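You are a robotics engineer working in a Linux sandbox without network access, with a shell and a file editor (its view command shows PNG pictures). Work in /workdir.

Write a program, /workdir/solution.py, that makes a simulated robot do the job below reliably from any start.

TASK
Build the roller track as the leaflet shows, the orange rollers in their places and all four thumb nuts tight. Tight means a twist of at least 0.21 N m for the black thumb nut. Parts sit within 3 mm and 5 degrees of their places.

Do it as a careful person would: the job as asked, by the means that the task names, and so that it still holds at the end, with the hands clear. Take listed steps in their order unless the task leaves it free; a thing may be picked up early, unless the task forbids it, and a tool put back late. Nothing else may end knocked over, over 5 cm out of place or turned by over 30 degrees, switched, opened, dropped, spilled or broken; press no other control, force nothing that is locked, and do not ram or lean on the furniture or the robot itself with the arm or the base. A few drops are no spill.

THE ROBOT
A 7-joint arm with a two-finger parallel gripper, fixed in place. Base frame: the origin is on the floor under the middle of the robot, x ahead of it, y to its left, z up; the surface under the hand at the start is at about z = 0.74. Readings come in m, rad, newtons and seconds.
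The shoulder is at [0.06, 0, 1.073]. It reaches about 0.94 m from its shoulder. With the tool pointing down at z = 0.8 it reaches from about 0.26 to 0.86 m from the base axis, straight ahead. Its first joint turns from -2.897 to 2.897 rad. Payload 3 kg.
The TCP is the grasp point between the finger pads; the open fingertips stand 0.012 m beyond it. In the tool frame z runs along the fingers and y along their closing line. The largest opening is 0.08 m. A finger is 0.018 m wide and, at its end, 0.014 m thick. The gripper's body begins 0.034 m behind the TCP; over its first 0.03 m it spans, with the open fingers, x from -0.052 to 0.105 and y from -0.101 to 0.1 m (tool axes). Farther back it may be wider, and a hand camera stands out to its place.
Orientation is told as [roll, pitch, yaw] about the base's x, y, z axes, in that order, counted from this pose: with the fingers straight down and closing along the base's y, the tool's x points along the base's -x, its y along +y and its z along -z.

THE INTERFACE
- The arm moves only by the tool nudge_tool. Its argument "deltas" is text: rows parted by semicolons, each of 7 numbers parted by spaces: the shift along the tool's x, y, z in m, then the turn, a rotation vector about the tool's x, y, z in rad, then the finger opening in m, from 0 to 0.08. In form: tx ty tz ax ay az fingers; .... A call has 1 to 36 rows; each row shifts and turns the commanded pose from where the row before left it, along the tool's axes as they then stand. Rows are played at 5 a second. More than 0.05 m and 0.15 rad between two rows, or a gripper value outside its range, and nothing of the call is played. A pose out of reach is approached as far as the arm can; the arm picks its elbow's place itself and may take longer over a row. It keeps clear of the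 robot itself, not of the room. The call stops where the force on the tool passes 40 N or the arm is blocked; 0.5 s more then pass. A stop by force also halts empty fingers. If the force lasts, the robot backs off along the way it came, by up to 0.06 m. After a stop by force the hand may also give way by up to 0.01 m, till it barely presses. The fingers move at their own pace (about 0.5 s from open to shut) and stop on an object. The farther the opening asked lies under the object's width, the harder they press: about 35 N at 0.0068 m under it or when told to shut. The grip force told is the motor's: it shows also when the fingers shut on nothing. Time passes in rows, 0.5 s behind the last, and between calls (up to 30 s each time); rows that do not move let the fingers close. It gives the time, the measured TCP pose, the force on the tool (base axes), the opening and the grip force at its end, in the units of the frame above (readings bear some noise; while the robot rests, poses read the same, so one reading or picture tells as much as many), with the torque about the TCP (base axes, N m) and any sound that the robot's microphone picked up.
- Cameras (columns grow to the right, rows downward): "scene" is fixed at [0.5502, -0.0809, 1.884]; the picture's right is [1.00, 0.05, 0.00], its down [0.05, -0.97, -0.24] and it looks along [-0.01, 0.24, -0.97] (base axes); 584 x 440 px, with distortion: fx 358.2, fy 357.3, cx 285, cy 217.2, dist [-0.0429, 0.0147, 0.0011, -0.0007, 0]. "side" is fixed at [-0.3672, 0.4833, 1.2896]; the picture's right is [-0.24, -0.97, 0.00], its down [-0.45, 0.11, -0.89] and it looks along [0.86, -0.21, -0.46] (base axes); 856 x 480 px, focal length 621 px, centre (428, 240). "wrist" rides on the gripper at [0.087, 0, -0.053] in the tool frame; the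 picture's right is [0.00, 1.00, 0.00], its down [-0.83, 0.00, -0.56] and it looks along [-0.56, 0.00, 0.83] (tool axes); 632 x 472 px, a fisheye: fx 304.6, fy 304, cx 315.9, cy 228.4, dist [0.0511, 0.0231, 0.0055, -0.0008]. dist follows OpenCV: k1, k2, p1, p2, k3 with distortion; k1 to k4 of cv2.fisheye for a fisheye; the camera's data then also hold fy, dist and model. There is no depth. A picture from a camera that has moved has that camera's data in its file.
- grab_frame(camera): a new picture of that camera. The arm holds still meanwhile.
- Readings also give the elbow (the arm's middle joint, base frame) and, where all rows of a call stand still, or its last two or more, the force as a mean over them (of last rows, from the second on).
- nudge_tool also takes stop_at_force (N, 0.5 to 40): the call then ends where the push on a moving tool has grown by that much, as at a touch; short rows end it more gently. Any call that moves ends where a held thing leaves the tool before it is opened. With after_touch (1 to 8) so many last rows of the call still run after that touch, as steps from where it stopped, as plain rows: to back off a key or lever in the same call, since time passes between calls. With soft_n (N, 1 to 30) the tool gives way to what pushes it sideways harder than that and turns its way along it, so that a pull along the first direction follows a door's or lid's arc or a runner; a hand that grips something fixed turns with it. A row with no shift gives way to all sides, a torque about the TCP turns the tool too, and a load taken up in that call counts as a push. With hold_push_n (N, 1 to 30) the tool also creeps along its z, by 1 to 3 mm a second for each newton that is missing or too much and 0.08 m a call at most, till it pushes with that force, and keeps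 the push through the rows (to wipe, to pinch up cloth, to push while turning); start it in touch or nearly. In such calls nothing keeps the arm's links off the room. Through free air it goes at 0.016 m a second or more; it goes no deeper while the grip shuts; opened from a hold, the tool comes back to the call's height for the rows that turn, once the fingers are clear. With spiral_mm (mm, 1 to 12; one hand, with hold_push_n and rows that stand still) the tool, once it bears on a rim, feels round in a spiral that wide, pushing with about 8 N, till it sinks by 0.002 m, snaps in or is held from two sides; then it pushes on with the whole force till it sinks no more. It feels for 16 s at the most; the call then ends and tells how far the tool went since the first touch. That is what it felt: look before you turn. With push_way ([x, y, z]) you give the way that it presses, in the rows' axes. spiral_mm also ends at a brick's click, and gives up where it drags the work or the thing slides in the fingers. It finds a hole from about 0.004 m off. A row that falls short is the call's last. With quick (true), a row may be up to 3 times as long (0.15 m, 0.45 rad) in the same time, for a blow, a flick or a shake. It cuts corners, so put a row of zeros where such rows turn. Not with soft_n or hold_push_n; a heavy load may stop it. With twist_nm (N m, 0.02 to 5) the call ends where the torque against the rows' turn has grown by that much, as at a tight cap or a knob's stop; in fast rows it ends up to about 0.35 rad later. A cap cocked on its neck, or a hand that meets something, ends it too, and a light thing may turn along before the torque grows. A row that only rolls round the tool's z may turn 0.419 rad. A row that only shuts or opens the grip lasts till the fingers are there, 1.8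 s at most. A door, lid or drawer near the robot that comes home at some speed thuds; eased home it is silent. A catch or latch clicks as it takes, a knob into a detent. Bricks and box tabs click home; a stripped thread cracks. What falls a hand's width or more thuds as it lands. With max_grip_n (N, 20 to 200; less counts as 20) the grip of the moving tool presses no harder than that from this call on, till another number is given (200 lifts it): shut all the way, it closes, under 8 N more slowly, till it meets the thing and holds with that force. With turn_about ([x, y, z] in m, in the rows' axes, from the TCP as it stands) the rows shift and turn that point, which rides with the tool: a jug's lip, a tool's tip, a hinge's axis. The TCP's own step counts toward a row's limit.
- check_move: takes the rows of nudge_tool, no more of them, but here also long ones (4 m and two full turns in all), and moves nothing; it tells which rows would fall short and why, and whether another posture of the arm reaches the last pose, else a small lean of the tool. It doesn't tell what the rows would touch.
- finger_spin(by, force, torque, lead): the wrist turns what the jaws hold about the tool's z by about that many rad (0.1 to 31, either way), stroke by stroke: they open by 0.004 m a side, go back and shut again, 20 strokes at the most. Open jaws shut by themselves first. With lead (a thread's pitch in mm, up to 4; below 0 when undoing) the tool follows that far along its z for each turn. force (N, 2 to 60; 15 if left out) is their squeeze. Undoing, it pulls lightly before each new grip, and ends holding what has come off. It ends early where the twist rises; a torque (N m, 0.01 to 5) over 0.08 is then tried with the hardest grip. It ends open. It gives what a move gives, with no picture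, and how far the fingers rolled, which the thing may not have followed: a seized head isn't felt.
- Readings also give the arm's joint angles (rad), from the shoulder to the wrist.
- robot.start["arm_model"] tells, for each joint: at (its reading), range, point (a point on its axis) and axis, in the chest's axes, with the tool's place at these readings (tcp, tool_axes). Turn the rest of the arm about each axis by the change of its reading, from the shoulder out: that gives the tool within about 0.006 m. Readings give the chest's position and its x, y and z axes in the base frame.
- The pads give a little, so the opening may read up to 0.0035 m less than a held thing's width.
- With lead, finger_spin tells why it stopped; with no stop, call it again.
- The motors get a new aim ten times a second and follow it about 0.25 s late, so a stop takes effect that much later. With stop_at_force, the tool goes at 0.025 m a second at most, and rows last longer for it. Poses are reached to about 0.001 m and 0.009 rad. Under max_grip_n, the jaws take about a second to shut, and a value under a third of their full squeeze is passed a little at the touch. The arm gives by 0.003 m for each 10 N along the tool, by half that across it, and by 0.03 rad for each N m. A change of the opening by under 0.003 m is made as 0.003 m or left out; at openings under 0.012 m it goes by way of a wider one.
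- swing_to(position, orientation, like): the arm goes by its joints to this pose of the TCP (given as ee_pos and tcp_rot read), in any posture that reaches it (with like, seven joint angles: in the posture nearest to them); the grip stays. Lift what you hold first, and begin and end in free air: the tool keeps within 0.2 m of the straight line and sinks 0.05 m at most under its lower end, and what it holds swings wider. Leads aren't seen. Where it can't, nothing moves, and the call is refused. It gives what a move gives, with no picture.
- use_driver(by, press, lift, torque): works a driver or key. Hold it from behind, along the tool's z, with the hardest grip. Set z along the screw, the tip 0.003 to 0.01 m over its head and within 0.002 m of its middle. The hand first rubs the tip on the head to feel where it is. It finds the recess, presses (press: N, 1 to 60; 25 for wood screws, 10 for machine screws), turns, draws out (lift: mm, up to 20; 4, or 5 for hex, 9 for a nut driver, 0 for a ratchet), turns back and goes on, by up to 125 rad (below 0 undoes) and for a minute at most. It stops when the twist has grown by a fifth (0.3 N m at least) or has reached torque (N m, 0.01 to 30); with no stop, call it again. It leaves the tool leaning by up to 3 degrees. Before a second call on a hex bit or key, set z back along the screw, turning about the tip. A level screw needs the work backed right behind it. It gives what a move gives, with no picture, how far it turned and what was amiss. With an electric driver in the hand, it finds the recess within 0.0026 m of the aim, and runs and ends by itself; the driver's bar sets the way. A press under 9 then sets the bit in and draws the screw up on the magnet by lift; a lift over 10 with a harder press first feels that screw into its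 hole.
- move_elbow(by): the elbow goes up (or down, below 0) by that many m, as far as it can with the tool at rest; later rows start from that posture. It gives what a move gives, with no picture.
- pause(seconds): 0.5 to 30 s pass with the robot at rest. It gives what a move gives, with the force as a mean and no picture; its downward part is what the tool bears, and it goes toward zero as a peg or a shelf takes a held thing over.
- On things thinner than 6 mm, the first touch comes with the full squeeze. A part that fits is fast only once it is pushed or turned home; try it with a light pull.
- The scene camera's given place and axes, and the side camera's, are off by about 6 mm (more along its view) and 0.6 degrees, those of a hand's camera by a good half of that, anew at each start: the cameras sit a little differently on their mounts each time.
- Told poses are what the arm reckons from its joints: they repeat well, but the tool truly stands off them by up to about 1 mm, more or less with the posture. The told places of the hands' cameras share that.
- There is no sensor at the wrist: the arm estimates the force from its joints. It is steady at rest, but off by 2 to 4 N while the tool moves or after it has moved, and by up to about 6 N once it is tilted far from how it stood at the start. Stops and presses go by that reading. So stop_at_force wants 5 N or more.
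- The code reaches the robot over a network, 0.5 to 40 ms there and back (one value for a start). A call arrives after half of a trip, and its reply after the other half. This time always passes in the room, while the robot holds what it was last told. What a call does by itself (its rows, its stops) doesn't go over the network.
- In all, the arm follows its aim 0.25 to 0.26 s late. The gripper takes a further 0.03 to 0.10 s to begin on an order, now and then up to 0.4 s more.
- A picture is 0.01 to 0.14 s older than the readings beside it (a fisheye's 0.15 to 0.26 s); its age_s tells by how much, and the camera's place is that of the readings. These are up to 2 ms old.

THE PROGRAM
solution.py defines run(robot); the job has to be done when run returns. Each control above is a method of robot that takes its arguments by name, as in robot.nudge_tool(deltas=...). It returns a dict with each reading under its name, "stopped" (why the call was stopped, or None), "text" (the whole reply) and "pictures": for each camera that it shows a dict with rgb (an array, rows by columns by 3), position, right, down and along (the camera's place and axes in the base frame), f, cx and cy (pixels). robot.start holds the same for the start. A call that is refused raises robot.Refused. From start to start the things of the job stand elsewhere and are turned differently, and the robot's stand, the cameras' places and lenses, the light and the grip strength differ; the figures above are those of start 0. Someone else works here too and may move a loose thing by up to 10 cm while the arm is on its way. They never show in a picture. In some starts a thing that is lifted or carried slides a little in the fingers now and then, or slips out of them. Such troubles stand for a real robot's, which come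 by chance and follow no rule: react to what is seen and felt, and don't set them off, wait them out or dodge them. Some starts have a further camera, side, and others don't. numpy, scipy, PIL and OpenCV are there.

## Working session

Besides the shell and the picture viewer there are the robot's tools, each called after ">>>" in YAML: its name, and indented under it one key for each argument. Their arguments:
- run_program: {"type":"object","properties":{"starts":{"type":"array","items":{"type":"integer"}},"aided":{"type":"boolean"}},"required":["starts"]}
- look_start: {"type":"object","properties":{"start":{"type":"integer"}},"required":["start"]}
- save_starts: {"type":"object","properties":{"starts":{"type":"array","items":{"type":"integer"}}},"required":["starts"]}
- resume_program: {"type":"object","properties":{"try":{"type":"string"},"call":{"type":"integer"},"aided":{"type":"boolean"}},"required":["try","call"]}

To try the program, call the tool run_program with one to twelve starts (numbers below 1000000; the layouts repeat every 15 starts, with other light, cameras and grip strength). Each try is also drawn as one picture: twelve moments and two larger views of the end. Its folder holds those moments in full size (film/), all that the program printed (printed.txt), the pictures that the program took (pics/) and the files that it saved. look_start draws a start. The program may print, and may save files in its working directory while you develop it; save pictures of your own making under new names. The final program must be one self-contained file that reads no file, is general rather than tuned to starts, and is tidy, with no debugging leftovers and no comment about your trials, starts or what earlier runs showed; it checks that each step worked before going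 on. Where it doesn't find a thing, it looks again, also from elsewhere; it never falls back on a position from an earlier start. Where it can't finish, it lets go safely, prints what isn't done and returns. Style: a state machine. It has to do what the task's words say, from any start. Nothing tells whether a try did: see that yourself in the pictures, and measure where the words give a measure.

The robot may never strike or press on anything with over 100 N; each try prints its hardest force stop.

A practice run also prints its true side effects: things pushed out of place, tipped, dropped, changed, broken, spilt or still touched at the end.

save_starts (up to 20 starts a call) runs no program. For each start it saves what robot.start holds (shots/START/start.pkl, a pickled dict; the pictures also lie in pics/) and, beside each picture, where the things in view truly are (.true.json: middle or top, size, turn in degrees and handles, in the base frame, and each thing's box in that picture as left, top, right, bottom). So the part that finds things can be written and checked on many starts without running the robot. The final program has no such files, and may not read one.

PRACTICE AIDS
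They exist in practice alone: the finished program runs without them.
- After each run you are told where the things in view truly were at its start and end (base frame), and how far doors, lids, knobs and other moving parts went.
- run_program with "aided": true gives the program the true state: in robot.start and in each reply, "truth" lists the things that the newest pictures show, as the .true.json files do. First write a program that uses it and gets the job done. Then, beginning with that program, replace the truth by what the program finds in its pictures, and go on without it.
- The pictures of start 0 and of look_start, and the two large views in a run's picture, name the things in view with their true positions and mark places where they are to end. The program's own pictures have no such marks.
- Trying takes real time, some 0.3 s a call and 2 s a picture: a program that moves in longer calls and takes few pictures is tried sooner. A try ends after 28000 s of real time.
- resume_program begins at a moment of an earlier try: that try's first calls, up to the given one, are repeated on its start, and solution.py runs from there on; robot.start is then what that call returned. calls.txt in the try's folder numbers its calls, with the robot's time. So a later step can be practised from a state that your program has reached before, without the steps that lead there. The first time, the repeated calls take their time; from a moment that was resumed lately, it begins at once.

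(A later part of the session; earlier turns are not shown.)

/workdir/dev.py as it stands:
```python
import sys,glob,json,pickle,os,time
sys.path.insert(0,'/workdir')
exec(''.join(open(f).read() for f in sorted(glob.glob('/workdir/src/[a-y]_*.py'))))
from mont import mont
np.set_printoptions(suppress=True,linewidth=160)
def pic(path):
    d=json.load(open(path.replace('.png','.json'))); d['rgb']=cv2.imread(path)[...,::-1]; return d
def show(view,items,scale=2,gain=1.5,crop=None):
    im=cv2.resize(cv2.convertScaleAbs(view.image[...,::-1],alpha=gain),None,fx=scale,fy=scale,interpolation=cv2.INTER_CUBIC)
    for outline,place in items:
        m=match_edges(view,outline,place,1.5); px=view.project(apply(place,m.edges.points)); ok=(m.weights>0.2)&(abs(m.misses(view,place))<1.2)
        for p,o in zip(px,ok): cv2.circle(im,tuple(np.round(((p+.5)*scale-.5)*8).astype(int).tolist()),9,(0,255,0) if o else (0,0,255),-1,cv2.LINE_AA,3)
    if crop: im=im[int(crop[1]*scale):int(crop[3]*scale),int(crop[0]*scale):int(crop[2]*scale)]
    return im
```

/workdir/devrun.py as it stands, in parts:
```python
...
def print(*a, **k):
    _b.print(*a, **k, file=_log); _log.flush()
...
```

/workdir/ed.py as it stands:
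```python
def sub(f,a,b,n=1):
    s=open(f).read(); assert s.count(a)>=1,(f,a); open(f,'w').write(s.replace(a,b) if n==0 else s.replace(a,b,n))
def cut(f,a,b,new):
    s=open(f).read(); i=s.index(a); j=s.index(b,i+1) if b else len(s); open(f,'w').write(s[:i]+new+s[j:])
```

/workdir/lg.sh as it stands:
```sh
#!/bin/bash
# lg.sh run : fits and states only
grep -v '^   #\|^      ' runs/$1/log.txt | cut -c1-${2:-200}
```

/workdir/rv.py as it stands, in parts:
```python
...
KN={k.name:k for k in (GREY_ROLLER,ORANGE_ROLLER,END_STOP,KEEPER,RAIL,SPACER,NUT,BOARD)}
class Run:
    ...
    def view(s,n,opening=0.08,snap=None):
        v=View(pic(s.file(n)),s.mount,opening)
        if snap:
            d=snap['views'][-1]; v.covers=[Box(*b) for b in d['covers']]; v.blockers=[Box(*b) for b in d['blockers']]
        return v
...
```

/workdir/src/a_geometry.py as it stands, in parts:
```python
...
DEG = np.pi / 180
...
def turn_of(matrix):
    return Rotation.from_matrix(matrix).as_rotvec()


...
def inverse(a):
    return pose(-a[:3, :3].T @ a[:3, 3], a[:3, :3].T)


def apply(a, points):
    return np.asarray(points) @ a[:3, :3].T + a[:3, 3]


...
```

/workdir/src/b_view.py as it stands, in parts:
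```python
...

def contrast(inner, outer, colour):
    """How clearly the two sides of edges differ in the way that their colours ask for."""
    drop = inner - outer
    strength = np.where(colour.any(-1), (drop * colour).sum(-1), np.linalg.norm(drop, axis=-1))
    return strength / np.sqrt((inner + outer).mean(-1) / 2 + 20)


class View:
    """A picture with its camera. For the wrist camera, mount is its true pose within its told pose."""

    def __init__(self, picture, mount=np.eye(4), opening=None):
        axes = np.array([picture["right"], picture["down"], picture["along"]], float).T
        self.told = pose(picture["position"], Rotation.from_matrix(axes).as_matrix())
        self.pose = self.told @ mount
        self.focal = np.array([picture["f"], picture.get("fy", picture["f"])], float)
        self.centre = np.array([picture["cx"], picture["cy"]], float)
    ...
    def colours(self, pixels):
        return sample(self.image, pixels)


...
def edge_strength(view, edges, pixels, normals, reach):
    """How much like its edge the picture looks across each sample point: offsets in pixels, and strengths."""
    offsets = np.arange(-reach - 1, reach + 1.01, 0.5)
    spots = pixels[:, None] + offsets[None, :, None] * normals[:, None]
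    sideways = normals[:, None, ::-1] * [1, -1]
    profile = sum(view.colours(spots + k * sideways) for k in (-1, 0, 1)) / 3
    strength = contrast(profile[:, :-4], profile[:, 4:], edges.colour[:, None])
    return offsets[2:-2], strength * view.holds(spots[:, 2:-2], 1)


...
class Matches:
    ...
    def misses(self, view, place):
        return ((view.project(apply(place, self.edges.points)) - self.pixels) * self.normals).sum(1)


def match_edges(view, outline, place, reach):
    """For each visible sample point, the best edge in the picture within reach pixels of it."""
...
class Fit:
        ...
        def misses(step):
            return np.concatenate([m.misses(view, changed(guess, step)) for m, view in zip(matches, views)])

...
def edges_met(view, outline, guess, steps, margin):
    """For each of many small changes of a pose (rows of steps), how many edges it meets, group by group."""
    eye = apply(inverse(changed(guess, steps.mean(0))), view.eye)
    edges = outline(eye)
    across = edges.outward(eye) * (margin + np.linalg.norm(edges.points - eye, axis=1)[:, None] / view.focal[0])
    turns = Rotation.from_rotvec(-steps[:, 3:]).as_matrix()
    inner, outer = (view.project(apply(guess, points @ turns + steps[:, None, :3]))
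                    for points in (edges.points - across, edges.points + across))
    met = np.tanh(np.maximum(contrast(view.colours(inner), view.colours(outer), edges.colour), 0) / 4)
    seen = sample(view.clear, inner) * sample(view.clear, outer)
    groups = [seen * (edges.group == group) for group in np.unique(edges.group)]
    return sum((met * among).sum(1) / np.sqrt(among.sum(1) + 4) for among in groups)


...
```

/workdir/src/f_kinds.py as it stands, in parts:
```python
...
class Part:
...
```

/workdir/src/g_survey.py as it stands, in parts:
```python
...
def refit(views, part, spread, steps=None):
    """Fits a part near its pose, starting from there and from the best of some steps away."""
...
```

```bash
cd /workdir; ./lg.sh 016_start0 170 | grep -v '^==' | awk '/plan keeper/,/SURVEY/' | head -70; for s in 3 6 4 8 13; do ./lg.sh 016_start$s | grep -A12 'CHECK rail' | grep fit_seated | head -2; done
```

```text
   plan keeper from [0.7817 0.0601 0.757 ] to [-0.009  0.103  0.003] offset 33 tilt -0 short 12
   fit_lying @59 OK q 1.00 1.00 n 80:1.0 8:1.0 32:1.0 [-0.2 0.5 0.0 mm; -0.0 -0.0 -0.0 deg]
   fit_held @60 OK q 0.90 0.91 n 51:1.0 16:0.8 [0.3 0.2 0.0 mm; 0.0 -0.0 0.0 deg] [0.3 0.2 0.5 mm; 0.0 -0.3 0.0 deg]
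   fit_held @61 OK q 0.34 0.94 n 65:1.0 32:0.8 [-0.4 -0.1 -3.5 mm; -0.0 3.3 -0.1 deg] [-0.4 -0.1 -3.5 mm; -0.0 3.3 -0.1 deg]
   fit_frame @61 OK q 0.98 n 33:1.0 4:1.0 6:1.0 32:1.0 433:1.0 [0.1 -1.2 0.0 mm; 0.0 0.0 -0.1 deg]
   fit_held @62 OK q 0.93 0.93 n 65:1.0 32:0.8 [-0.0 -0.0 0.0 mm; -0.0 -0.0 -0.0 deg] [-0.0 -0.0 0.0 mm; -0.0 -0.0 -0.0 deg]
   fit_frame @62 OK q 0.97 n 27:1.0 4:1.0 32:1.0 345:1.0 [-0.5 -0.2 0.0 mm; 0.0 0.0 0.0 deg]
   fit_held @63 OK q 0.84 0.86 n 65:1.0 32:0.7 [0.1 -0.0 0.0 mm; -0.0 -0.0 -0.1 deg] [0.1 -0.0 0.1 mm; -0.0 -0.1 -0.1 deg]
   fit_frame @63 OK q 0.93 n 23:1.0 3:0.8 32:0.9 306:1.0 [0.1 0.2 0.0 mm; 0.0 0.0 -0.0 deg]
   fit_seated @64 OK q 0.94 n 80:1.0 8:0.8 32:0.9 [-0.0 -0.1 1.3 mm; -0.0 0.3 0.0 deg]
   plan keeper from [0.7582 0.1043 0.757 ] to [-0.009 -0.103  0.003] offset 45 tilt -10 short 13
   fit_lying @65 OK q 0.94 0.94 n 80:1.0 8:1.0 32:0.8 [-0.9 -0.2 -0.0 mm; 0.0 -0.0 -0.1 deg]
   fit_held @66 OK q 0.91 0.91 n 71:1.0 8:1.0 32:0.7 [-0.4 0.0 0.1 mm; 0.0 -0.1 -0.2 deg] [-0.4 -0.0 0.3 mm; 0.0 -0.2 -0.2 deg]
   fit_held @67 OK q 0.99 0.98 n 70:1.0 8:1.0 32:1.0 [-0.3 -0.0 0.0 mm; 0.0 -0.0 0.0 deg] [-0.3 -0.0 0.1 mm; 0.0 -0.1 0.0 deg]
   fit_frame @67 OK q 0.92 n 30:1.0 441:0.9 [0.7 1.5 0.0 mm; 0.0 0.0 0.0 deg]
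   fit_held @68 OK q 0.98 0.98 n 70:1.0 8:1.0 32:1.0 [0.0 -0.0 0.0 mm; 0.0 -0.0 0.0 deg] [0.1 -0.0 0.1 mm; 0.0 -0.1 0.0 deg]
   fit_frame @68 OK q 0.90 n 30:0.9 400:0.9 [-0.1 -0.1 0.0 mm; 0.0 0.0 0.0 deg]
   fit_held @69 OK q 0.76 0.87 n 70:1.0 8:1.0 32:0.6 [-0.1 0.0 0.3 mm; 0.0 -0.1 -0.0 deg] [-0.1 0.0 0.3 mm; 0.0 -0.1 -0.0 deg]
   fit_frame @69 OK q 0.93 n 30:1.0 325:0.9 [0.3 0.2 0.0 mm; 0.0 0.0 -0.1 deg]
   fit_seated @70 OK q 0.84 n 80:1.0 8:0.6 32:0.8 [-0.3 0.2 0.8 mm; 0.0 -0.0 0.2 deg]
   plan spacer from [0.4837 0.0671 0.751 ] to [-0.119  0.103  0.017] offset -0 tilt -0 short 7
   fit_lying @71 OK q 0.80 0.80 n 10:1.0 24:0.9 16:0.5 [0.3 0.3 0.0 mm; 0.0 -0.0 0.0 deg]
   fit_held @72 OK q 0.75 n 17:1.0 16:0.5 [0.9 0.2 0.1 mm; 0.0 -0.9 -0.0 deg]
   fit_held @73 OK q 0.73 n 17:0.9 16:0.5 [0.0 0.0 0.0 mm; -0.0 -0.3 -0.0 deg]
   fit_frame @73 OK q 0.73 n 4:0.0 8:1.0 30:0.8 342:0.8 [-0.0 -1.3 0.0 mm; 0.0 0.0 0.2 deg]
   fit_held @74 OK q 0.70 n 17:0.9 16:0.5 [-0.0 -0.1 -0.0 mm; -0.0 -0.1 0.0 deg]
   fit_frame @74 OK q 0.70 n 2:0.0 8:1.0 30:0.7 313:0.8 [-0.2 -0.1 0.0 mm; 0.0 0.0 -0.0 deg]
   fit_held @75 OK q 0.70 n 17:0.9 16:0.4 [-0.0 -0.0 -0.0 mm; -0.0 -0.0 0.0 deg]
   fit_frame @75 OK q 0.66 n 2:0.0 8:1.0 22:0.7 284:0.7 [-0.1 -0.0 0.0 mm; 0.0 0.0 0.0 deg]
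   fit_seated @76 OK q 0.76 n 10:0.9 24:0.8 16:0.6 [0.9 0.1 0.6 mm; 0.4 -1.9 0.0 deg]
   plan spacer from [0.3703 0.183  0.751 ] to [0.101 0.103 0.017] offset -0 tilt -0 short 7
   fit_lying @77 OK q 0.92 0.86 n 10:1.0 24:1.0 16:0.8 [0.4 0.1 -0.0 mm; 0.0 -0.0 0.0 deg]
   fit_held @78 OK q 0.75 n 16:1.0 16:0.5 [0.6 0.2 0.1 mm; -0.0 -0.6 0.0 deg]
   fit_held @79 OK q 0.75 n 16:1.0 16:0.5 [-0.0 -0.0 -0.1 mm; 0.0 -0.1 0.0 deg]
   fit_frame @79 OK q 0.75 n 2:0.1 30:0.8 433:0.9 [-0.4 0.4 0.0 mm; 0.0 0.0 -0.1 deg]
   fit_held @80 OK q 0.71 n 16:0.9 16:0.5 [-0.0 0.0 -0.0 mm; 0.0 -0.1 0.0 deg]
   fit_frame @80 OK q 0.72 n 2:0.0 30:0.8 389:0.9 [-0.2 -0.1 0.0 mm; 0.0 0.0 -0.0 deg]
   fit_held @81 OK q 0.75 n 16:1.0 16:0.5 [-0.0 -0.0 -0.0 mm; -0.0 -0.0 0.0 deg]
   fit_frame @81 OK q 0.76 n 3:0.1 22:0.9 354:0.9 [-0.3 0.2 0.0 mm; 0.0 0.0 -0.0 deg]
   fit_seated @82 OK q 0.83 n 10:0.9 24:0.9 16:0.8 [-0.1 -0.2 0.8 mm; -0.2 -2.0 0.0 deg]
   plan spacer from [0.5505 0.1359 0.751 ] to [ 0.101 -0.103  0.017] offset 2 tilt -20 short 5
   fit_lying @83 OK q 0.86 0.83 n 12:1.0 24:1.0 16:0.6 [-0.2 0.2 -0.0 mm; 0.0 -0.0 0.0 deg]
   fit_held @84 OK q 0.51 n 18:0.5 [1.4 0.0 0.5 mm; 0.0 -0.2 -0.0 deg]
   fit_held @85 OK q 0.94 n 18:0.9 [-0.0 -0.0 -0.1 mm; 0.0 -0.1 -0.0 deg]
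   fit_frame @85 OK q 0.92 n 46:1.0 13:0.9 44:0.8 689:0.9 [0.6 0.4 0.0 mm; 0.0 0.0 0.1 deg]
   fit_held @86 OK q 1.00 n 18:1.0 [-0.0 0.0 -0.0 mm; -0.0 -0.1 -0.0 deg]
   fit_frame @86 OK q 0.93 n 42:1.0 13:0.9 44:0.8 605:0.9 [0.1 -0.1 0.0 mm; 0.0 0.0 0.0 deg]
   fit_held @87 OK q 0.93 n 18:0.9 [-0.0 0.0 -0.2 mm; 0.0 0.2 0.0 deg]
   fit_frame @87 OK q 0.93 n 40:1.0 13:0.9 38:0.8 571:1.0 [-0.2 0.2 0.0 mm; 0.0 0.0 -0.0 deg]
   fit_seated @88 OK q 0.80 n 14:0.9 24:0.9 16:0.6 [0.1 -0.3 -0.2 mm; -0.3 -2.7 -0.0 deg]
   plan spacer from [0.4796 0.1969 0.749 ] to [-0.119 -0.103  0.017] offset -8 tilt 70 short 0
   fit_lying @89 OK q 0.78 0.75 n 12:1.0 24:0.7 16:0.7 [0.0 0.3 -0.5 mm; 1.0 -0.0 -0.0 deg]
   fit_held @90 OK q 0.53 n 23:0.6 16:0.4 [0.2 0.2 -0.7 mm; -0.0 0.0 -0.0 deg]
   fit_held @91 OK q 0.66 n 23:1.0 16:0.2 [-0.0 0.0 0.1 mm; -0.0 0.1 -0.0 deg]
   fit_frame @91 OK q 0.89 n 6:1.0 27:0.9 71:0.7 920:0.9 [-0.6 -0.1 0.0 mm; 0.0 0.0 -0.0 deg]
   fit_held @92 OK q 0.69 n 23:1.0 16:0.4 [-0.0 -0.0 0.0 mm; -0.0 0.0 -0.0 deg]
   fit_frame @92 OK q 0.85 n 4:1.0 22:0.7 28:0.7 881:0.9 [0.2 -0.4 0.0 mm; 0.0 0.0 -0.0 deg]
   fit_held @93 OK q 0.66 n 23:1.0 16:0.2 [-0.0 0.0 0.0 mm; -0.0 0.1 -0.0 deg]
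   fit_frame @93 OK q 0.87 n 4:1.0 8:1.0 28:0.6 866:0.9 [0.0 0.0 0.0 mm; 0.0 0.0 -0.0 deg]
   fit_seated @94 OK q 0.67 n 24:0.7 16:0.6 [0.7 -0.0 1.5 mm; 0.2 0.7 -0.0 deg]
   plan rail from [0.8042 0.0153 0.76  ] to [-0.009  0.103  0.034] offset 30 tilt -0 short 0
   fit_lying @95 OK q 0.91 0.70 n 80:0.9 8:1.0 32:0.8 [1.0 0.6 0.0 mm; -0.0 -0.0 -0.1 deg]
   fit_held @96 OK q 0.77 0.81 n 52:1.0 16:0.6 [0.2 0.1 0.0 mm; -0.0 -0.0 -0.1 deg] [-0.4 0.2 0.5 mm; -0.0 -0.2 -0.1 deg]
   fit_held @97 OK q 0.74 0.79 n 52:0.8 16:0.8 [-0.5 -0.0 0.0 mm; 0.0 0.0 -0.1 deg] [-0.5 0.1 0.7 mm; 0.0 -0.3 -0.0 deg]
   fit_frame @97 OK q 0.82 n 2:0.0 14:1.0 538:1.0 [0.4 -0.4 0.0 mm; 0.0 0.0 -0.0 deg]
   fit_held @98 OK q 0.76 0.74 n 54:0.8 16:0.8 [-0.0 -0.0 0.0 mm; 0.0 0.0 -0.0 deg] [-0.2 -0.0 0.1 mm; 0.0 0.2 -0.0 deg]
   fit_frame @98 OK q 0.81 n 1:0.0 14:1.0 474:1.0 [-0.1 -0.0 0.0 mm; 0.0 0.0 0.0 deg]
   fit_held @99 OK q 0.69 0.73 n 52:0.8 16:0.6 [-0.0 0.0 0.0 mm; -0.0 0.0 0.0 deg] [-0.0 0.0 0.5 mm; -0.0 -0.2 -0.0 deg]
   fit_frame @99 OK q 0.81 n 1:0.0 14:1.0 392:1.0 [0.1 0.0 0.0 mm; 0.0 0.0 -0.0 deg]
   fit_seated @100 OK q 0.69 n 79:0.8 8:0.4 32:0.7 [-1.1 0.0 3.4 mm; 0.0 1.5 0.1 deg]
   fit_seated @103 OK q 0.83 n 78:0.9 8:1.0 32:0.6 [0.4 -0.7 3.9 mm; 0.0 0.9 -0.1 deg]
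   fit_seated @109 OK q 0.91 n 78:0.9 8:1.0 32:0.8 [-0.4 -0.6 15.2 mm; 0.0 1.3 -0.1 deg]
   fit_seated @101 OK q 0.77 n 76:0.9 8:0.5 32:0.8 [-0.3 -0.2 3.7 mm; -0.0 1.3 -0.1 deg]
   fit_seated @107 OK q 0.88 n 78:0.9 8:1.0 32:0.8 [-0.1 -0.1 15.0 mm; -0.0 1.2 -0.0 deg]
   fit_seated @112 OK q 0.75 n 80:0.9 8:1.0 32:0.3 [-0.5 0.8 6.1 mm; -0.0 1.8 -0.1 deg]
   fit_seated @118 OK q 0.82 n 80:0.8 8:1.0 32:0.7 [-1.0 -0.2 16.8 mm; 0.0 2.0 -0.1 deg]
   fit_seated @127 OK q 0.77 n 76:0.9 8:0.9 32:0.5 [-0.6 -0.4 2.9 mm; 0.0 1.0 -0.2 deg]
   fit_seated @133 OK q 0.87 n 76:0.9 8:1.0 32:0.7 [-0.8 -1.0 14.9 mm; 0.0 1.0 -0.0 deg]
   fit_seated @121 OK q 0.90 n 76:0.9 8:1.0 32:0.8 [-0.1 -0.4 3.8 mm; 0.0 1.2 -0.2 deg]
   fit_seated @130 OK q 0.80 n 78:0.9 8:1.0 32:0.6 [-0.3 -0.7 4.4 mm; 0.0 1.5 -0.3 deg]
```

```bash
cd /workdir && cat > t23.py <<'E'
from rv import *
# in-hand changes and insert retries
for d in sorted(glob.glob('runs/'+sys.argv[1]+'_*')):
    R=Run(d[5:]); out=[]
    for x in R.snaps:
        if x['fn']=='fit_held':
            D=inverse(x['guess'])@x['fit']; t=turn_of(D[:3,:3])/DEG
            if np.linalg.norm(D[:3,3])>.0018 or abs(t[1])>1.3 or not x['ok']:
                first=any(y['fn']=='fit_lying' and y['pic']==x['pic']-1 for y in R.snaps)
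                out.append(f"@{x['pic']}{'g' if first else ''} {x['kind'][:4]} q{x['q']:.2f} {np.round(D[:3,3]*1e3,1)} p{t[1]:.1f}")
    print(d[5:],'; '.join(out))
E
python3 t23.py 016; python3 rv.py 3 1 016_start0:60,61,96,99,100,84
```

```text
016_start0 @61 keep q0.94 [-0.4 -0.1 -3.5] p3.3
016_start13 @33 grey q1.00 [-0.  -0.   0.4] p-2.1; @36 grey q1.00 [-0.  -0.   0.3] p-1.9; @39 grey q1.00 [-0.1 -0.   0.1] p-2.5; @42 grey q1.00 [-0.1 -0.   0. ] p-2.1; @51 oran q1.00 [ 0.1 -0.1  0.8] p-1.9; @57 grey q1.00 [-0.   0.   0.2] p-2.3; @60 grey q0.99 [-0.   0.   0.2] p-2.1; @63 grey q1.00 [-0.1  0.   0.1] p-2.6; @123g rail q0.75 [ 5.1  0.1 -4.8] p-0.3; @132g rail q0.80 [ 2.8  0.1 -5.3] p0.2; @138g rail q0.56 [ 0.4  0.1 -5.2] p-1.0; @139 rail q0.80 [ 3.7  0.3 -0. ] p-0.2; @144g rail q0.61 [ 5.3  0.1 -4.7] p-0.5; @150g rail q0.61 [ 3.7  0.1 -4.6] p-0.7; @156g rail q0.61 [ 2.8  0.1 -3.9] p-0.8; @162g rail q0.57 [ 0.7  0.1 -4.5] p-1.2; @163 rail q0.80 [ 1.8  0.2 -0.9] p0.4; @168g rail q0.58 [ 0.7  0.1 -5.2] p-0.3; @169 rail q0.84 [3.3 0.2 0. ] p-0.3; @174g rail q0.59 [ 1.5  0.1 -5.2] p-0.4; @175 rail q0.80 [2.7 0.3 0.1] p-0.4; @180g rail q0.58 [ 0.   0.1 -3.3] p-1.6; @186g rail q0.74 [ 0.8  0.3 -3.7] p-1.2; @192g rail q0.71 [ 3.9  0.3 -3.3] p-1.4; @198g rail q0.76 [ 0.2  0.2 -2.2] p-2.3; @199 rail q0.78 [ 0.1  0.1 -2.5] p0.3; @204g rail q0.57 [ 3.1  0.1 -3.9] p-1.3; @210g rail q0.65 [ 0.5  0.3 -3.5] p-1.3; @211 rail q0.81 [ 3.1  0.  -1. ] p0.3
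016_start3 @39 grey q0.99 [ 0.1 -0.   0.6] p-2.1
016_start4 @13 grey q0.87 [-0.3  0.1 -1.9] p1.3; @14 grey q0.96 [-0.2 -0.   2.8] p-1.5; @66g end  q0.96 [-0.5  0.1 -2.9] p0.2; @116 rail q0.68 [-0.6 -0.   1.9] p-0.9
016_start6 @25 grey q0.89 [ 0.1  0.1 -3.1] p0.0; @55g end  q1.00 [ 0.2 -0.8 -6.2] p-0.0; @98 rail q0.80 [-0.1  0.  -3. ] p2.5
016_start8 @39 grey q0.97 [-0.  -0.   0.1] p-2.1; @42 grey q0.95 [-0.   0.   0.1] p-2.1; @45 grey q0.96 [-0.  -0.1  0.1] p-2.3; @48 grey q0.95 [-0.   0.   0.2] p-2.4; @57 oran q1.00 [-0.  -0.1  0.1] p-2.1; @59 oran q1.00 [ 0.   0.  -0.3] p1.7; @60 oran q1.00 [-0.  -0.   0.1] p-2.4; @63 oran q1.00 [-0. -0.  0.] p-2.3; @76 keep q0.94 [-0.5 -0.  -2.5] p2.3; @106 spac q0.72 [-0.3  0.1 -4.1] p0.0
```

View /workdir/v/rv.png

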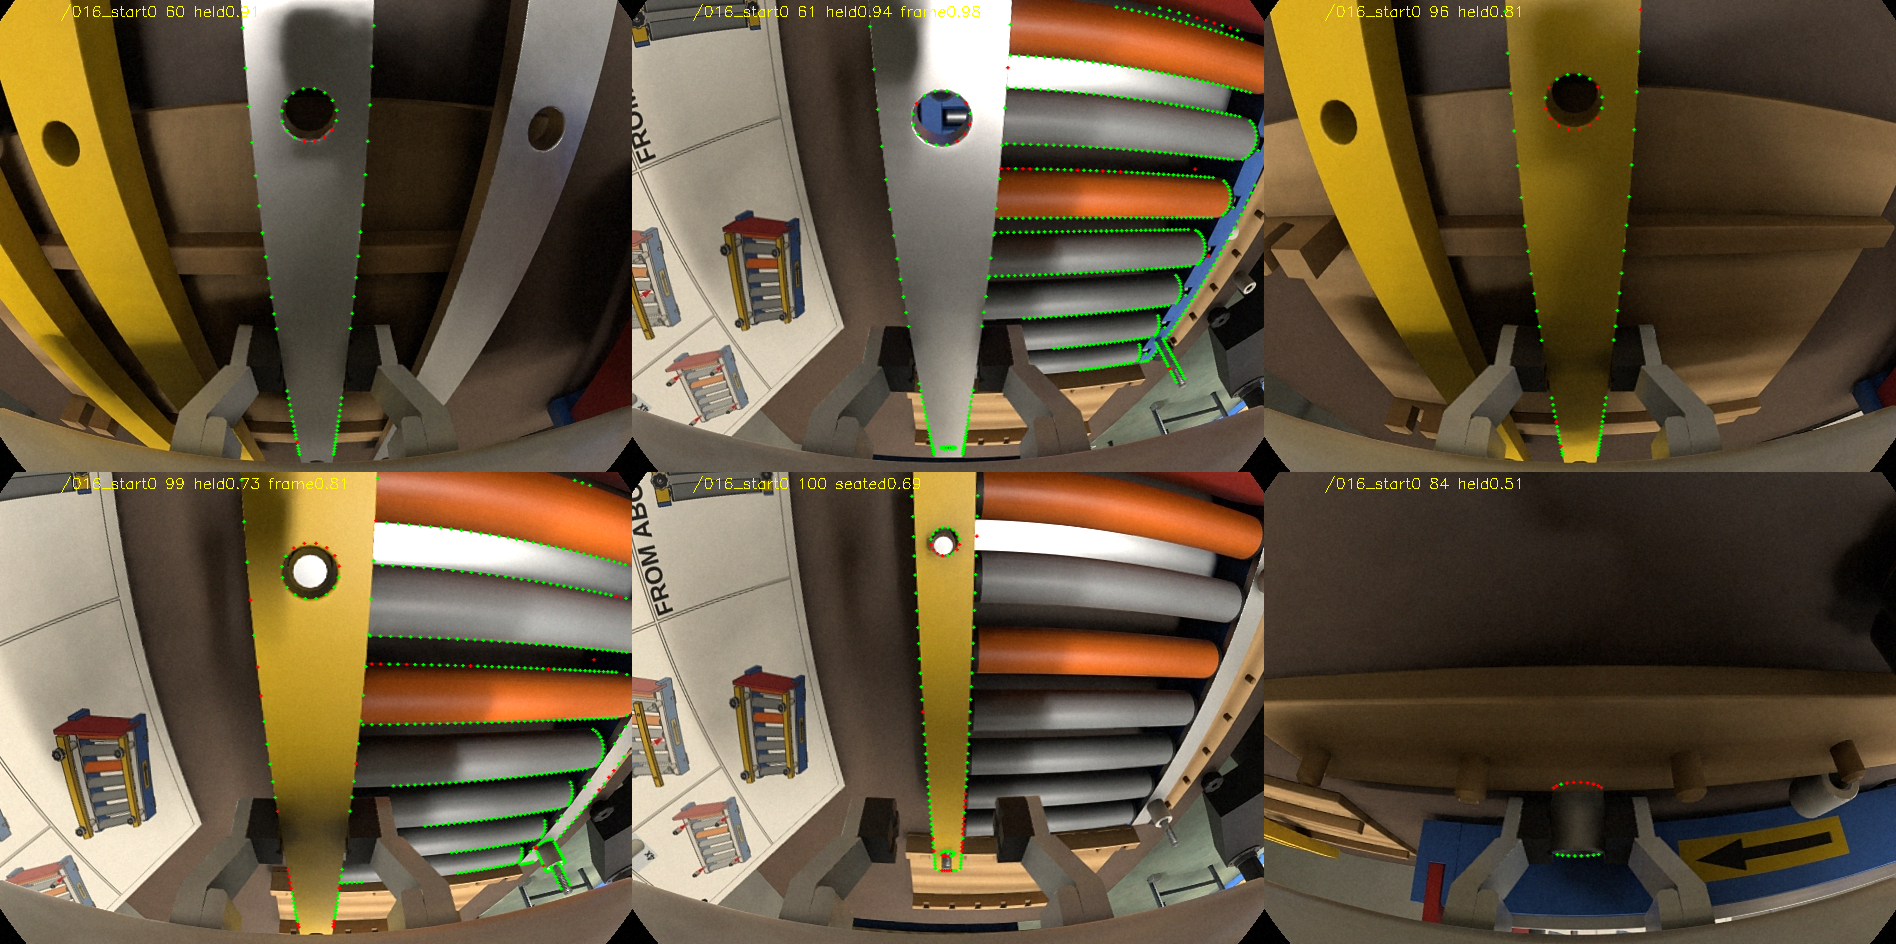

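```bash
cd /workdir && cat > t24.py <<'E'
from rv import *
import collections
res=collections.defaultdict(list)
for d in sorted(glob.glob('runs/'+sys.argv[1]+'_*')):
    R=Run(d[5:])
    for x in R.snaps:
        if 'fit' not in x or x['kind']=='frame' or x['pic']>125: continue
        first=any(y['fn']=='fit_lying' and y['pic']==x['pic']-1 for y in R.snaps)
        if x['fn']=='fit_held' and not first: continue
        k=KN[x['kind']]; v=R.view(x['pic'],snap=x); P=x['guess']
        if x['fn']=='fit_lying': P=x['fit']
        lv=abs(P[2,:3]); f=refit([v],Part(k,P),np.r_[.002*(lv<.7),.02*(lv>.7)])
        m=match_edges(v,k.shape.outline,f.pose,3); ms=-m.misses(v,f.pose); sc=304/np.linalg.norm(apply(f.pose,m.edges.points)-v.eye,axis=1)/1e3
        for g in np.unique(m.edges.group):
            s=(m.edges.group==g)&(m.weights>.3)
            if s.sum()>4: res[x['kind'],int(g),x['fn']].append((np.mean(np.clip(ms[s],-2,2)),sc[s].mean(),d[-2:]))
for k in sorted(res):
    a=np.array([r[:2] for r in res[k]]); print(k,'n',len(a),'px %.2f +- %.2f  scale %.1f'%(a[:,0].mean(),a[:,0].std(),a[:,1].mean()), np.round(a[:8,0],1) if k[0]=='rail' else '')
E
OMP_NUM_THREADS=1 python3 t24.py 016
```

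```text
('end stop', 0, 'fit_held') n 6 px -0.53 +- 0.38  scale 3.4 
('end stop', 0, 'fit_lying') n 6 px -0.26 +- 0.36  scale 1.9 
('end stop', 0, 'fit_seated') n 6 px 0.01 +- 0.46  scale 1.8 
('end stop', 1, 'fit_held') n 6 px -0.06 +- 0.23  scale 4.1 
('end stop', 1, 'fit_lying') n 6 px 0.13 +- 0.11  scale 1.9 
('end stop', 1, 'fit_seated') n 6 px 0.22 +- 0.16  scale 1.8 
('grey roller', 0, 'fit_held') n 30 px 0.50 +- 0.26  scale 3.3 
('grey roller', 0, 'fit_lying') n 31 px -0.05 +- 0.20  scale 2.0 
('grey roller', 0, 'fit_seated') n 30 px 0.24 +- 0.17  scale 1.9 
('grey roller', 1, 'fit_held') n 29 px 0.01 +- 0.03  scale 5.6 
('grey roller', 1, 'fit_lying') n 31 px 0.05 +- 0.20  scale 2.1 
('grey roller', 1, 'fit_seated') n 30 px 0.17 +- 0.12  scale 2.0 
('keeper', 0, 'fit_held') n 15 px 0.22 +- 0.13  scale 3.1 
('keeper', 0, 'fit_lying') n 15 px 0.13 +- 0.07  scale 1.8 
('keeper', 0, 'fit_seated') n 15 px 0.32 +- 0.14  scale 1.7 
('keeper', 1, 'fit_held') n 1 px 0.81 +- 0.00  scale 1.0 
('keeper', 1, 'fit_lying') n 15 px 0.19 +- 0.24  scale 1.2 
('keeper', 1, 'fit_seated') n 15 px 0.08 +- 0.45  scale 1.2 
('keeper', 2, 'fit_held') n 15 px -0.43 +- 0.50  scale 4.7 
('keeper', 2, 'fit_lying') n 15 px -0.53 +- 0.13  scale 1.9 
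('keeper', 2, 'fit_seated') n 15 px -0.16 +- 0.20  scale 1.6 
('orange roller', 0, 'fit_held') n 12 px 0.52 +- 0.22  scale 3.3 
('orange roller', 0, 'fit_lying') n 12 px -0.11 +- 0.10  scale 2.0 
('orange roller', 0, 'fit_seated') n 12 px 0.30 +- 0.14  scale 2.0 
('orange roller', 1, 'fit_held') n 11 px -0.00 +- 0.01  scale 6.1 
('orange roller', 1, 'fit_lying') n 12 px -0.02 +- 0.18  scale 2.2 
('orange roller', 1, 'fit_seated') n 12 px 0.18 +- 0.14  scale 2.1 
('rail', 0, 'fit_held') n 11 px 0.37 +- 0.34  scale 3.2 [ 0.3  0.3  0.5 -0.6  0.8  0.5  0.5  0.3]
('rail', 0, 'fit_lying') n 11 px 0.45 +- 0.07  scale 1.8 [0.5 0.4 0.4 0.3 0.5 0.5 0.4 0.4]
('rail', 0, 'fit_seated') n 9 px 0.60 +- 0.44  scale 1.7 [ 1.   0.2  1.1  0.9  0.3  0.9 -0.1  1.1]
('rail', 1, 'fit_lying') n 10 px 0.73 +- 0.34  scale 1.1 [1.4 0.9 0.4 0.8 0.9 0.8 0.1 0.9]
('rail', 1, 'fit_seated') n 5 px 0.62 +- 0.52  scale 1.1 [-0.2  0.7  1.4  0.8  0.4]
('rail', 2, 'fit_held') n 11 px -0.80 +- 0.28  scale 5.2 [-1.1 -0.9 -0.1 -0.6 -1.  -0.9 -0.6 -1. ]
('rail', 2, 'fit_lying') n 11 px -0.65 +- 0.19  scale 1.8 [-0.6 -0.6 -0.7 -0.1 -0.7 -0.7 -0.7 -0.8]
('rail', 2, 'fit_seated') n 9 px 0.06 +- 0.41  scale 2.0 [ 0.4 -0.5  0.2  0.2  0.   0.8 -0.3  0.3]
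('spacer', 0, 'fit_lying') n 24 px 0.14 +- 0.31  scale 1.9 
('spacer', 0, 'fit_seated') n 23 px -0.05 +- 0.24  scale 2.0 
('spacer', 1, 'fit_held') n 24 px -0.08 +- 0.50  scale 2.9 
('spacer', 1, 'fit_lying') n 24 px -0.08 +- 0.16  scale 2.0 
('spacer', 1, 'fit_seated') n 24 px 0.03 +- 0.27  scale 2.0 
('spacer', 2, 'fit_held') n 21 px 0.21 +- 0.51  scale 3.1 
('spacer', 2, 'fit_lying') n 24 px -0.62 +- 0.40  scale 2.1 
('spacer', 2, 'fit_seated') n 24 px 0.77 +- 0.32  scale 2.1 
```

```bash
cd /workdir && cp src/b_view.py /tmp/b_view.bak && python3 - <<'E'
from ed import *
f='src/b_view.py'
cut(f,'def contrast','class View','''def contrast(inner, outer, colour, light):
    """How clearly the two sides of edges differ in the way that their colours ask for, at this brightness."""
    drop = inner - outer
    return np.where(colour.any(-1), (drop * colour).sum(-1), np.linalg.norm(drop, axis=-1)) / np.sqrt(light + 20)


''')
sub(f,'edges.colour[:, None])\n','edges.colour[:, None], profile.mean((1, 2))[:, None])\n')
sub(f,'''    met = np.tanh(np.maximum(contrast(view.colours(inner), view.colours(outer), edges.colour), 0) / 4)
''','''    sides = view.colours(inner), view.colours(outer)
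    met = np.tanh(np.maximum(contrast(*sides, edges.colour, sum(sides).mean(-1) / 2), 0) / 4)
''')
E
OMP_NUM_THREADS=1 python3 t24.py 016
```

```text
('end stop', 0, 'fit_held') n 6 px -0.55 +- 0.32  scale 3.4 
('end stop', 0, 'fit_lying') n 6 px -0.31 +- 0.35  scale 1.9 
('end stop', 0, 'fit_seated') n 6 px -0.19 +- 0.41  scale 1.8 
('end stop', 1, 'fit_held') n 6 px -0.04 +- 0.22  scale 4.1 
('end stop', 1, 'fit_lying') n 6 px 0.11 +- 0.11  scale 1.9 
('end stop', 1, 'fit_seated') n 6 px 0.25 +- 0.16  scale 1.8 
('grey roller', 0, 'fit_held') n 30 px 0.43 +- 0.25  scale 3.3 
('grey roller', 0, 'fit_lying') n 31 px -0.09 +- 0.19  scale 2.0 
('grey roller', 0, 'fit_seated') n 30 px 0.17 +- 0.15  scale 1.9 
('grey roller', 1, 'fit_held') n 29 px 0.01 +- 0.02  scale 5.6 
('grey roller', 1, 'fit_lying') n 31 px -0.00 +- 0.19  scale 2.1 
('grey roller', 1, 'fit_seated') n 30 px 0.12 +- 0.12  scale 2.0 
('keeper', 0, 'fit_held') n 15 px 0.11 +- 0.14  scale 3.1 
('keeper', 0, 'fit_lying') n 15 px 0.01 +- 0.06  scale 1.8 
('keeper', 0, 'fit_seated') n 15 px 0.12 +- 0.12  scale 1.7 
('keeper', 1, 'fit_held') n 1 px 0.78 +- 0.00  scale 1.0 
('keeper', 1, 'fit_lying') n 15 px 0.12 +- 0.28  scale 1.2 
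('keeper', 1, 'fit_seated') n 15 px -0.01 +- 0.46  scale 1.2 
('keeper', 2, 'fit_held') n 15 px -0.27 +- 0.53  scale 4.7 
('keeper', 2, 'fit_lying') n 15 px -0.35 +- 0.13  scale 1.9 
('keeper', 2, 'fit_seated') n 15 px -0.04 +- 0.16  scale 1.6 
('orange roller', 0, 'fit_held') n 12 px 0.45 +- 0.23  scale 3.3 
('orange roller', 0, 'fit_lying') n 12 px -0.14 +- 0.10  scale 2.0 
('orange roller', 0, 'fit_seated') n 12 px 0.22 +- 0.11  scale 2.0 
('orange roller', 1, 'fit_held') n 11 px 0.00 +- 0.01  scale 6.1 
('orange roller', 1, 'fit_lying') n 12 px -0.06 +- 0.17  scale 2.2 
('orange roller', 1, 'fit_seated') n 12 px 0.14 +- 0.14  scale 2.1 
('rail', 0, 'fit_held') n 11 px 0.13 +- 0.34  scale 3.2 [ 0.   0.1  0.3 -0.7  0.6  0.3  0.3 -0.1]
('rail', 0, 'fit_lying') n 11 px 0.10 +- 0.09  scale 1.8 [ 0.1  0.   0.2 -0.1  0.2  0.1  0.2  0.1]
('rail', 0, 'fit_seated') n 9 px 0.50 +- 0.15  scale 1.7 [0.5 0.6 0.7 0.5 0.5 0.6 0.1 0.6]
('rail', 1, 'fit_lying') n 10 px 0.15 +- 0.23  scale 1.1 [ 0.3  0.4 -0.   0.1  0.4 -0.1 -0.1  0.5]
('rail', 1, 'fit_seated') n 5 px 0.57 +- 0.64  scale 1.1 [-0.5  0.7  1.   1.3  0.4]
('rail', 2, 'fit_held') n 11 px -0.66 +- 0.21  scale 5.2 [-0.5 -0.7 -0.5 -0.5 -0.9 -0.6 -0.6 -0.9]
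('rail', 2, 'fit_lying') n 11 px -0.49 +- 0.13  scale 1.8 [-0.4 -0.4 -0.5 -0.1 -0.5 -0.5 -0.6 -0.6]
('rail', 2, 'fit_seated') n 9 px 0.29 +- 0.34  scale 2.0 [0.4 1.  0.2 0.2 0.2 0.3 0.6 0.3]
('spacer', 0, 'fit_lying') n 24 px -0.01 +- 0.26  scale 1.9 
('spacer', 0, 'fit_seated') n 23 px -0.09 +- 0.22  scale 2.0 
('spacer', 1, 'fit_held') n 24 px -0.14 +- 0.51  scale 2.9 
('spacer', 1, 'fit_lying') n 24 px -0.22 +- 0.15  scale 2.0 
('spacer', 1, 'fit_seated') n 24 px 0.02 +- 0.26  scale 2.0 
('spacer', 2, 'fit_held') n 21 px 0.36 +- 0.56  scale 3.1 
('spacer', 2, 'fit_lying') n 24 px -0.29 +- 0.36  scale 2.1 
('spacer', 2, 'fit_seated') n 24 px 0.81 +- 0.33  scale 2.1 
```

```bash
cd /workdir && ls && wc -l src/*.py
```

```text
arm0.py
ba.py
cal0.npz
dev.py
devrun.py
ed.py
ex
ex1.py
fit0.npy
fitdim.py
geo.py
leaf.py
lg.sh
mk.sh
mont.py
mount0.npy
ortho.py
pics
pr.sh
reach.py
runs
rv.py
shots
solution.py
src
start0
sv.py
t1.py
t10.py
t11.py
t12.py
t13.py
t14.py
t15.py
t16.py
t17.py
t18.py
t19.py
t2.py
t20.py
t21.py
t22.py
t23.py
t24.py
t3.py
t4.py
t5.py
t6.py
t7.py
t8.py
t9.py
tr.py
v
  195 src/a_geometry.py
  296 src/b_view.py
   74 src/c_shapes.py
   99 src/c_tparts.py
   97 src/d_arm.py
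   85 src/e_map.py
  155 src/f_kinds.py
  110 src/g_survey.py
  235 src/h_plan.py
  114 src/i_measure.py
  279 src/j_builder.py
 1739 total
```

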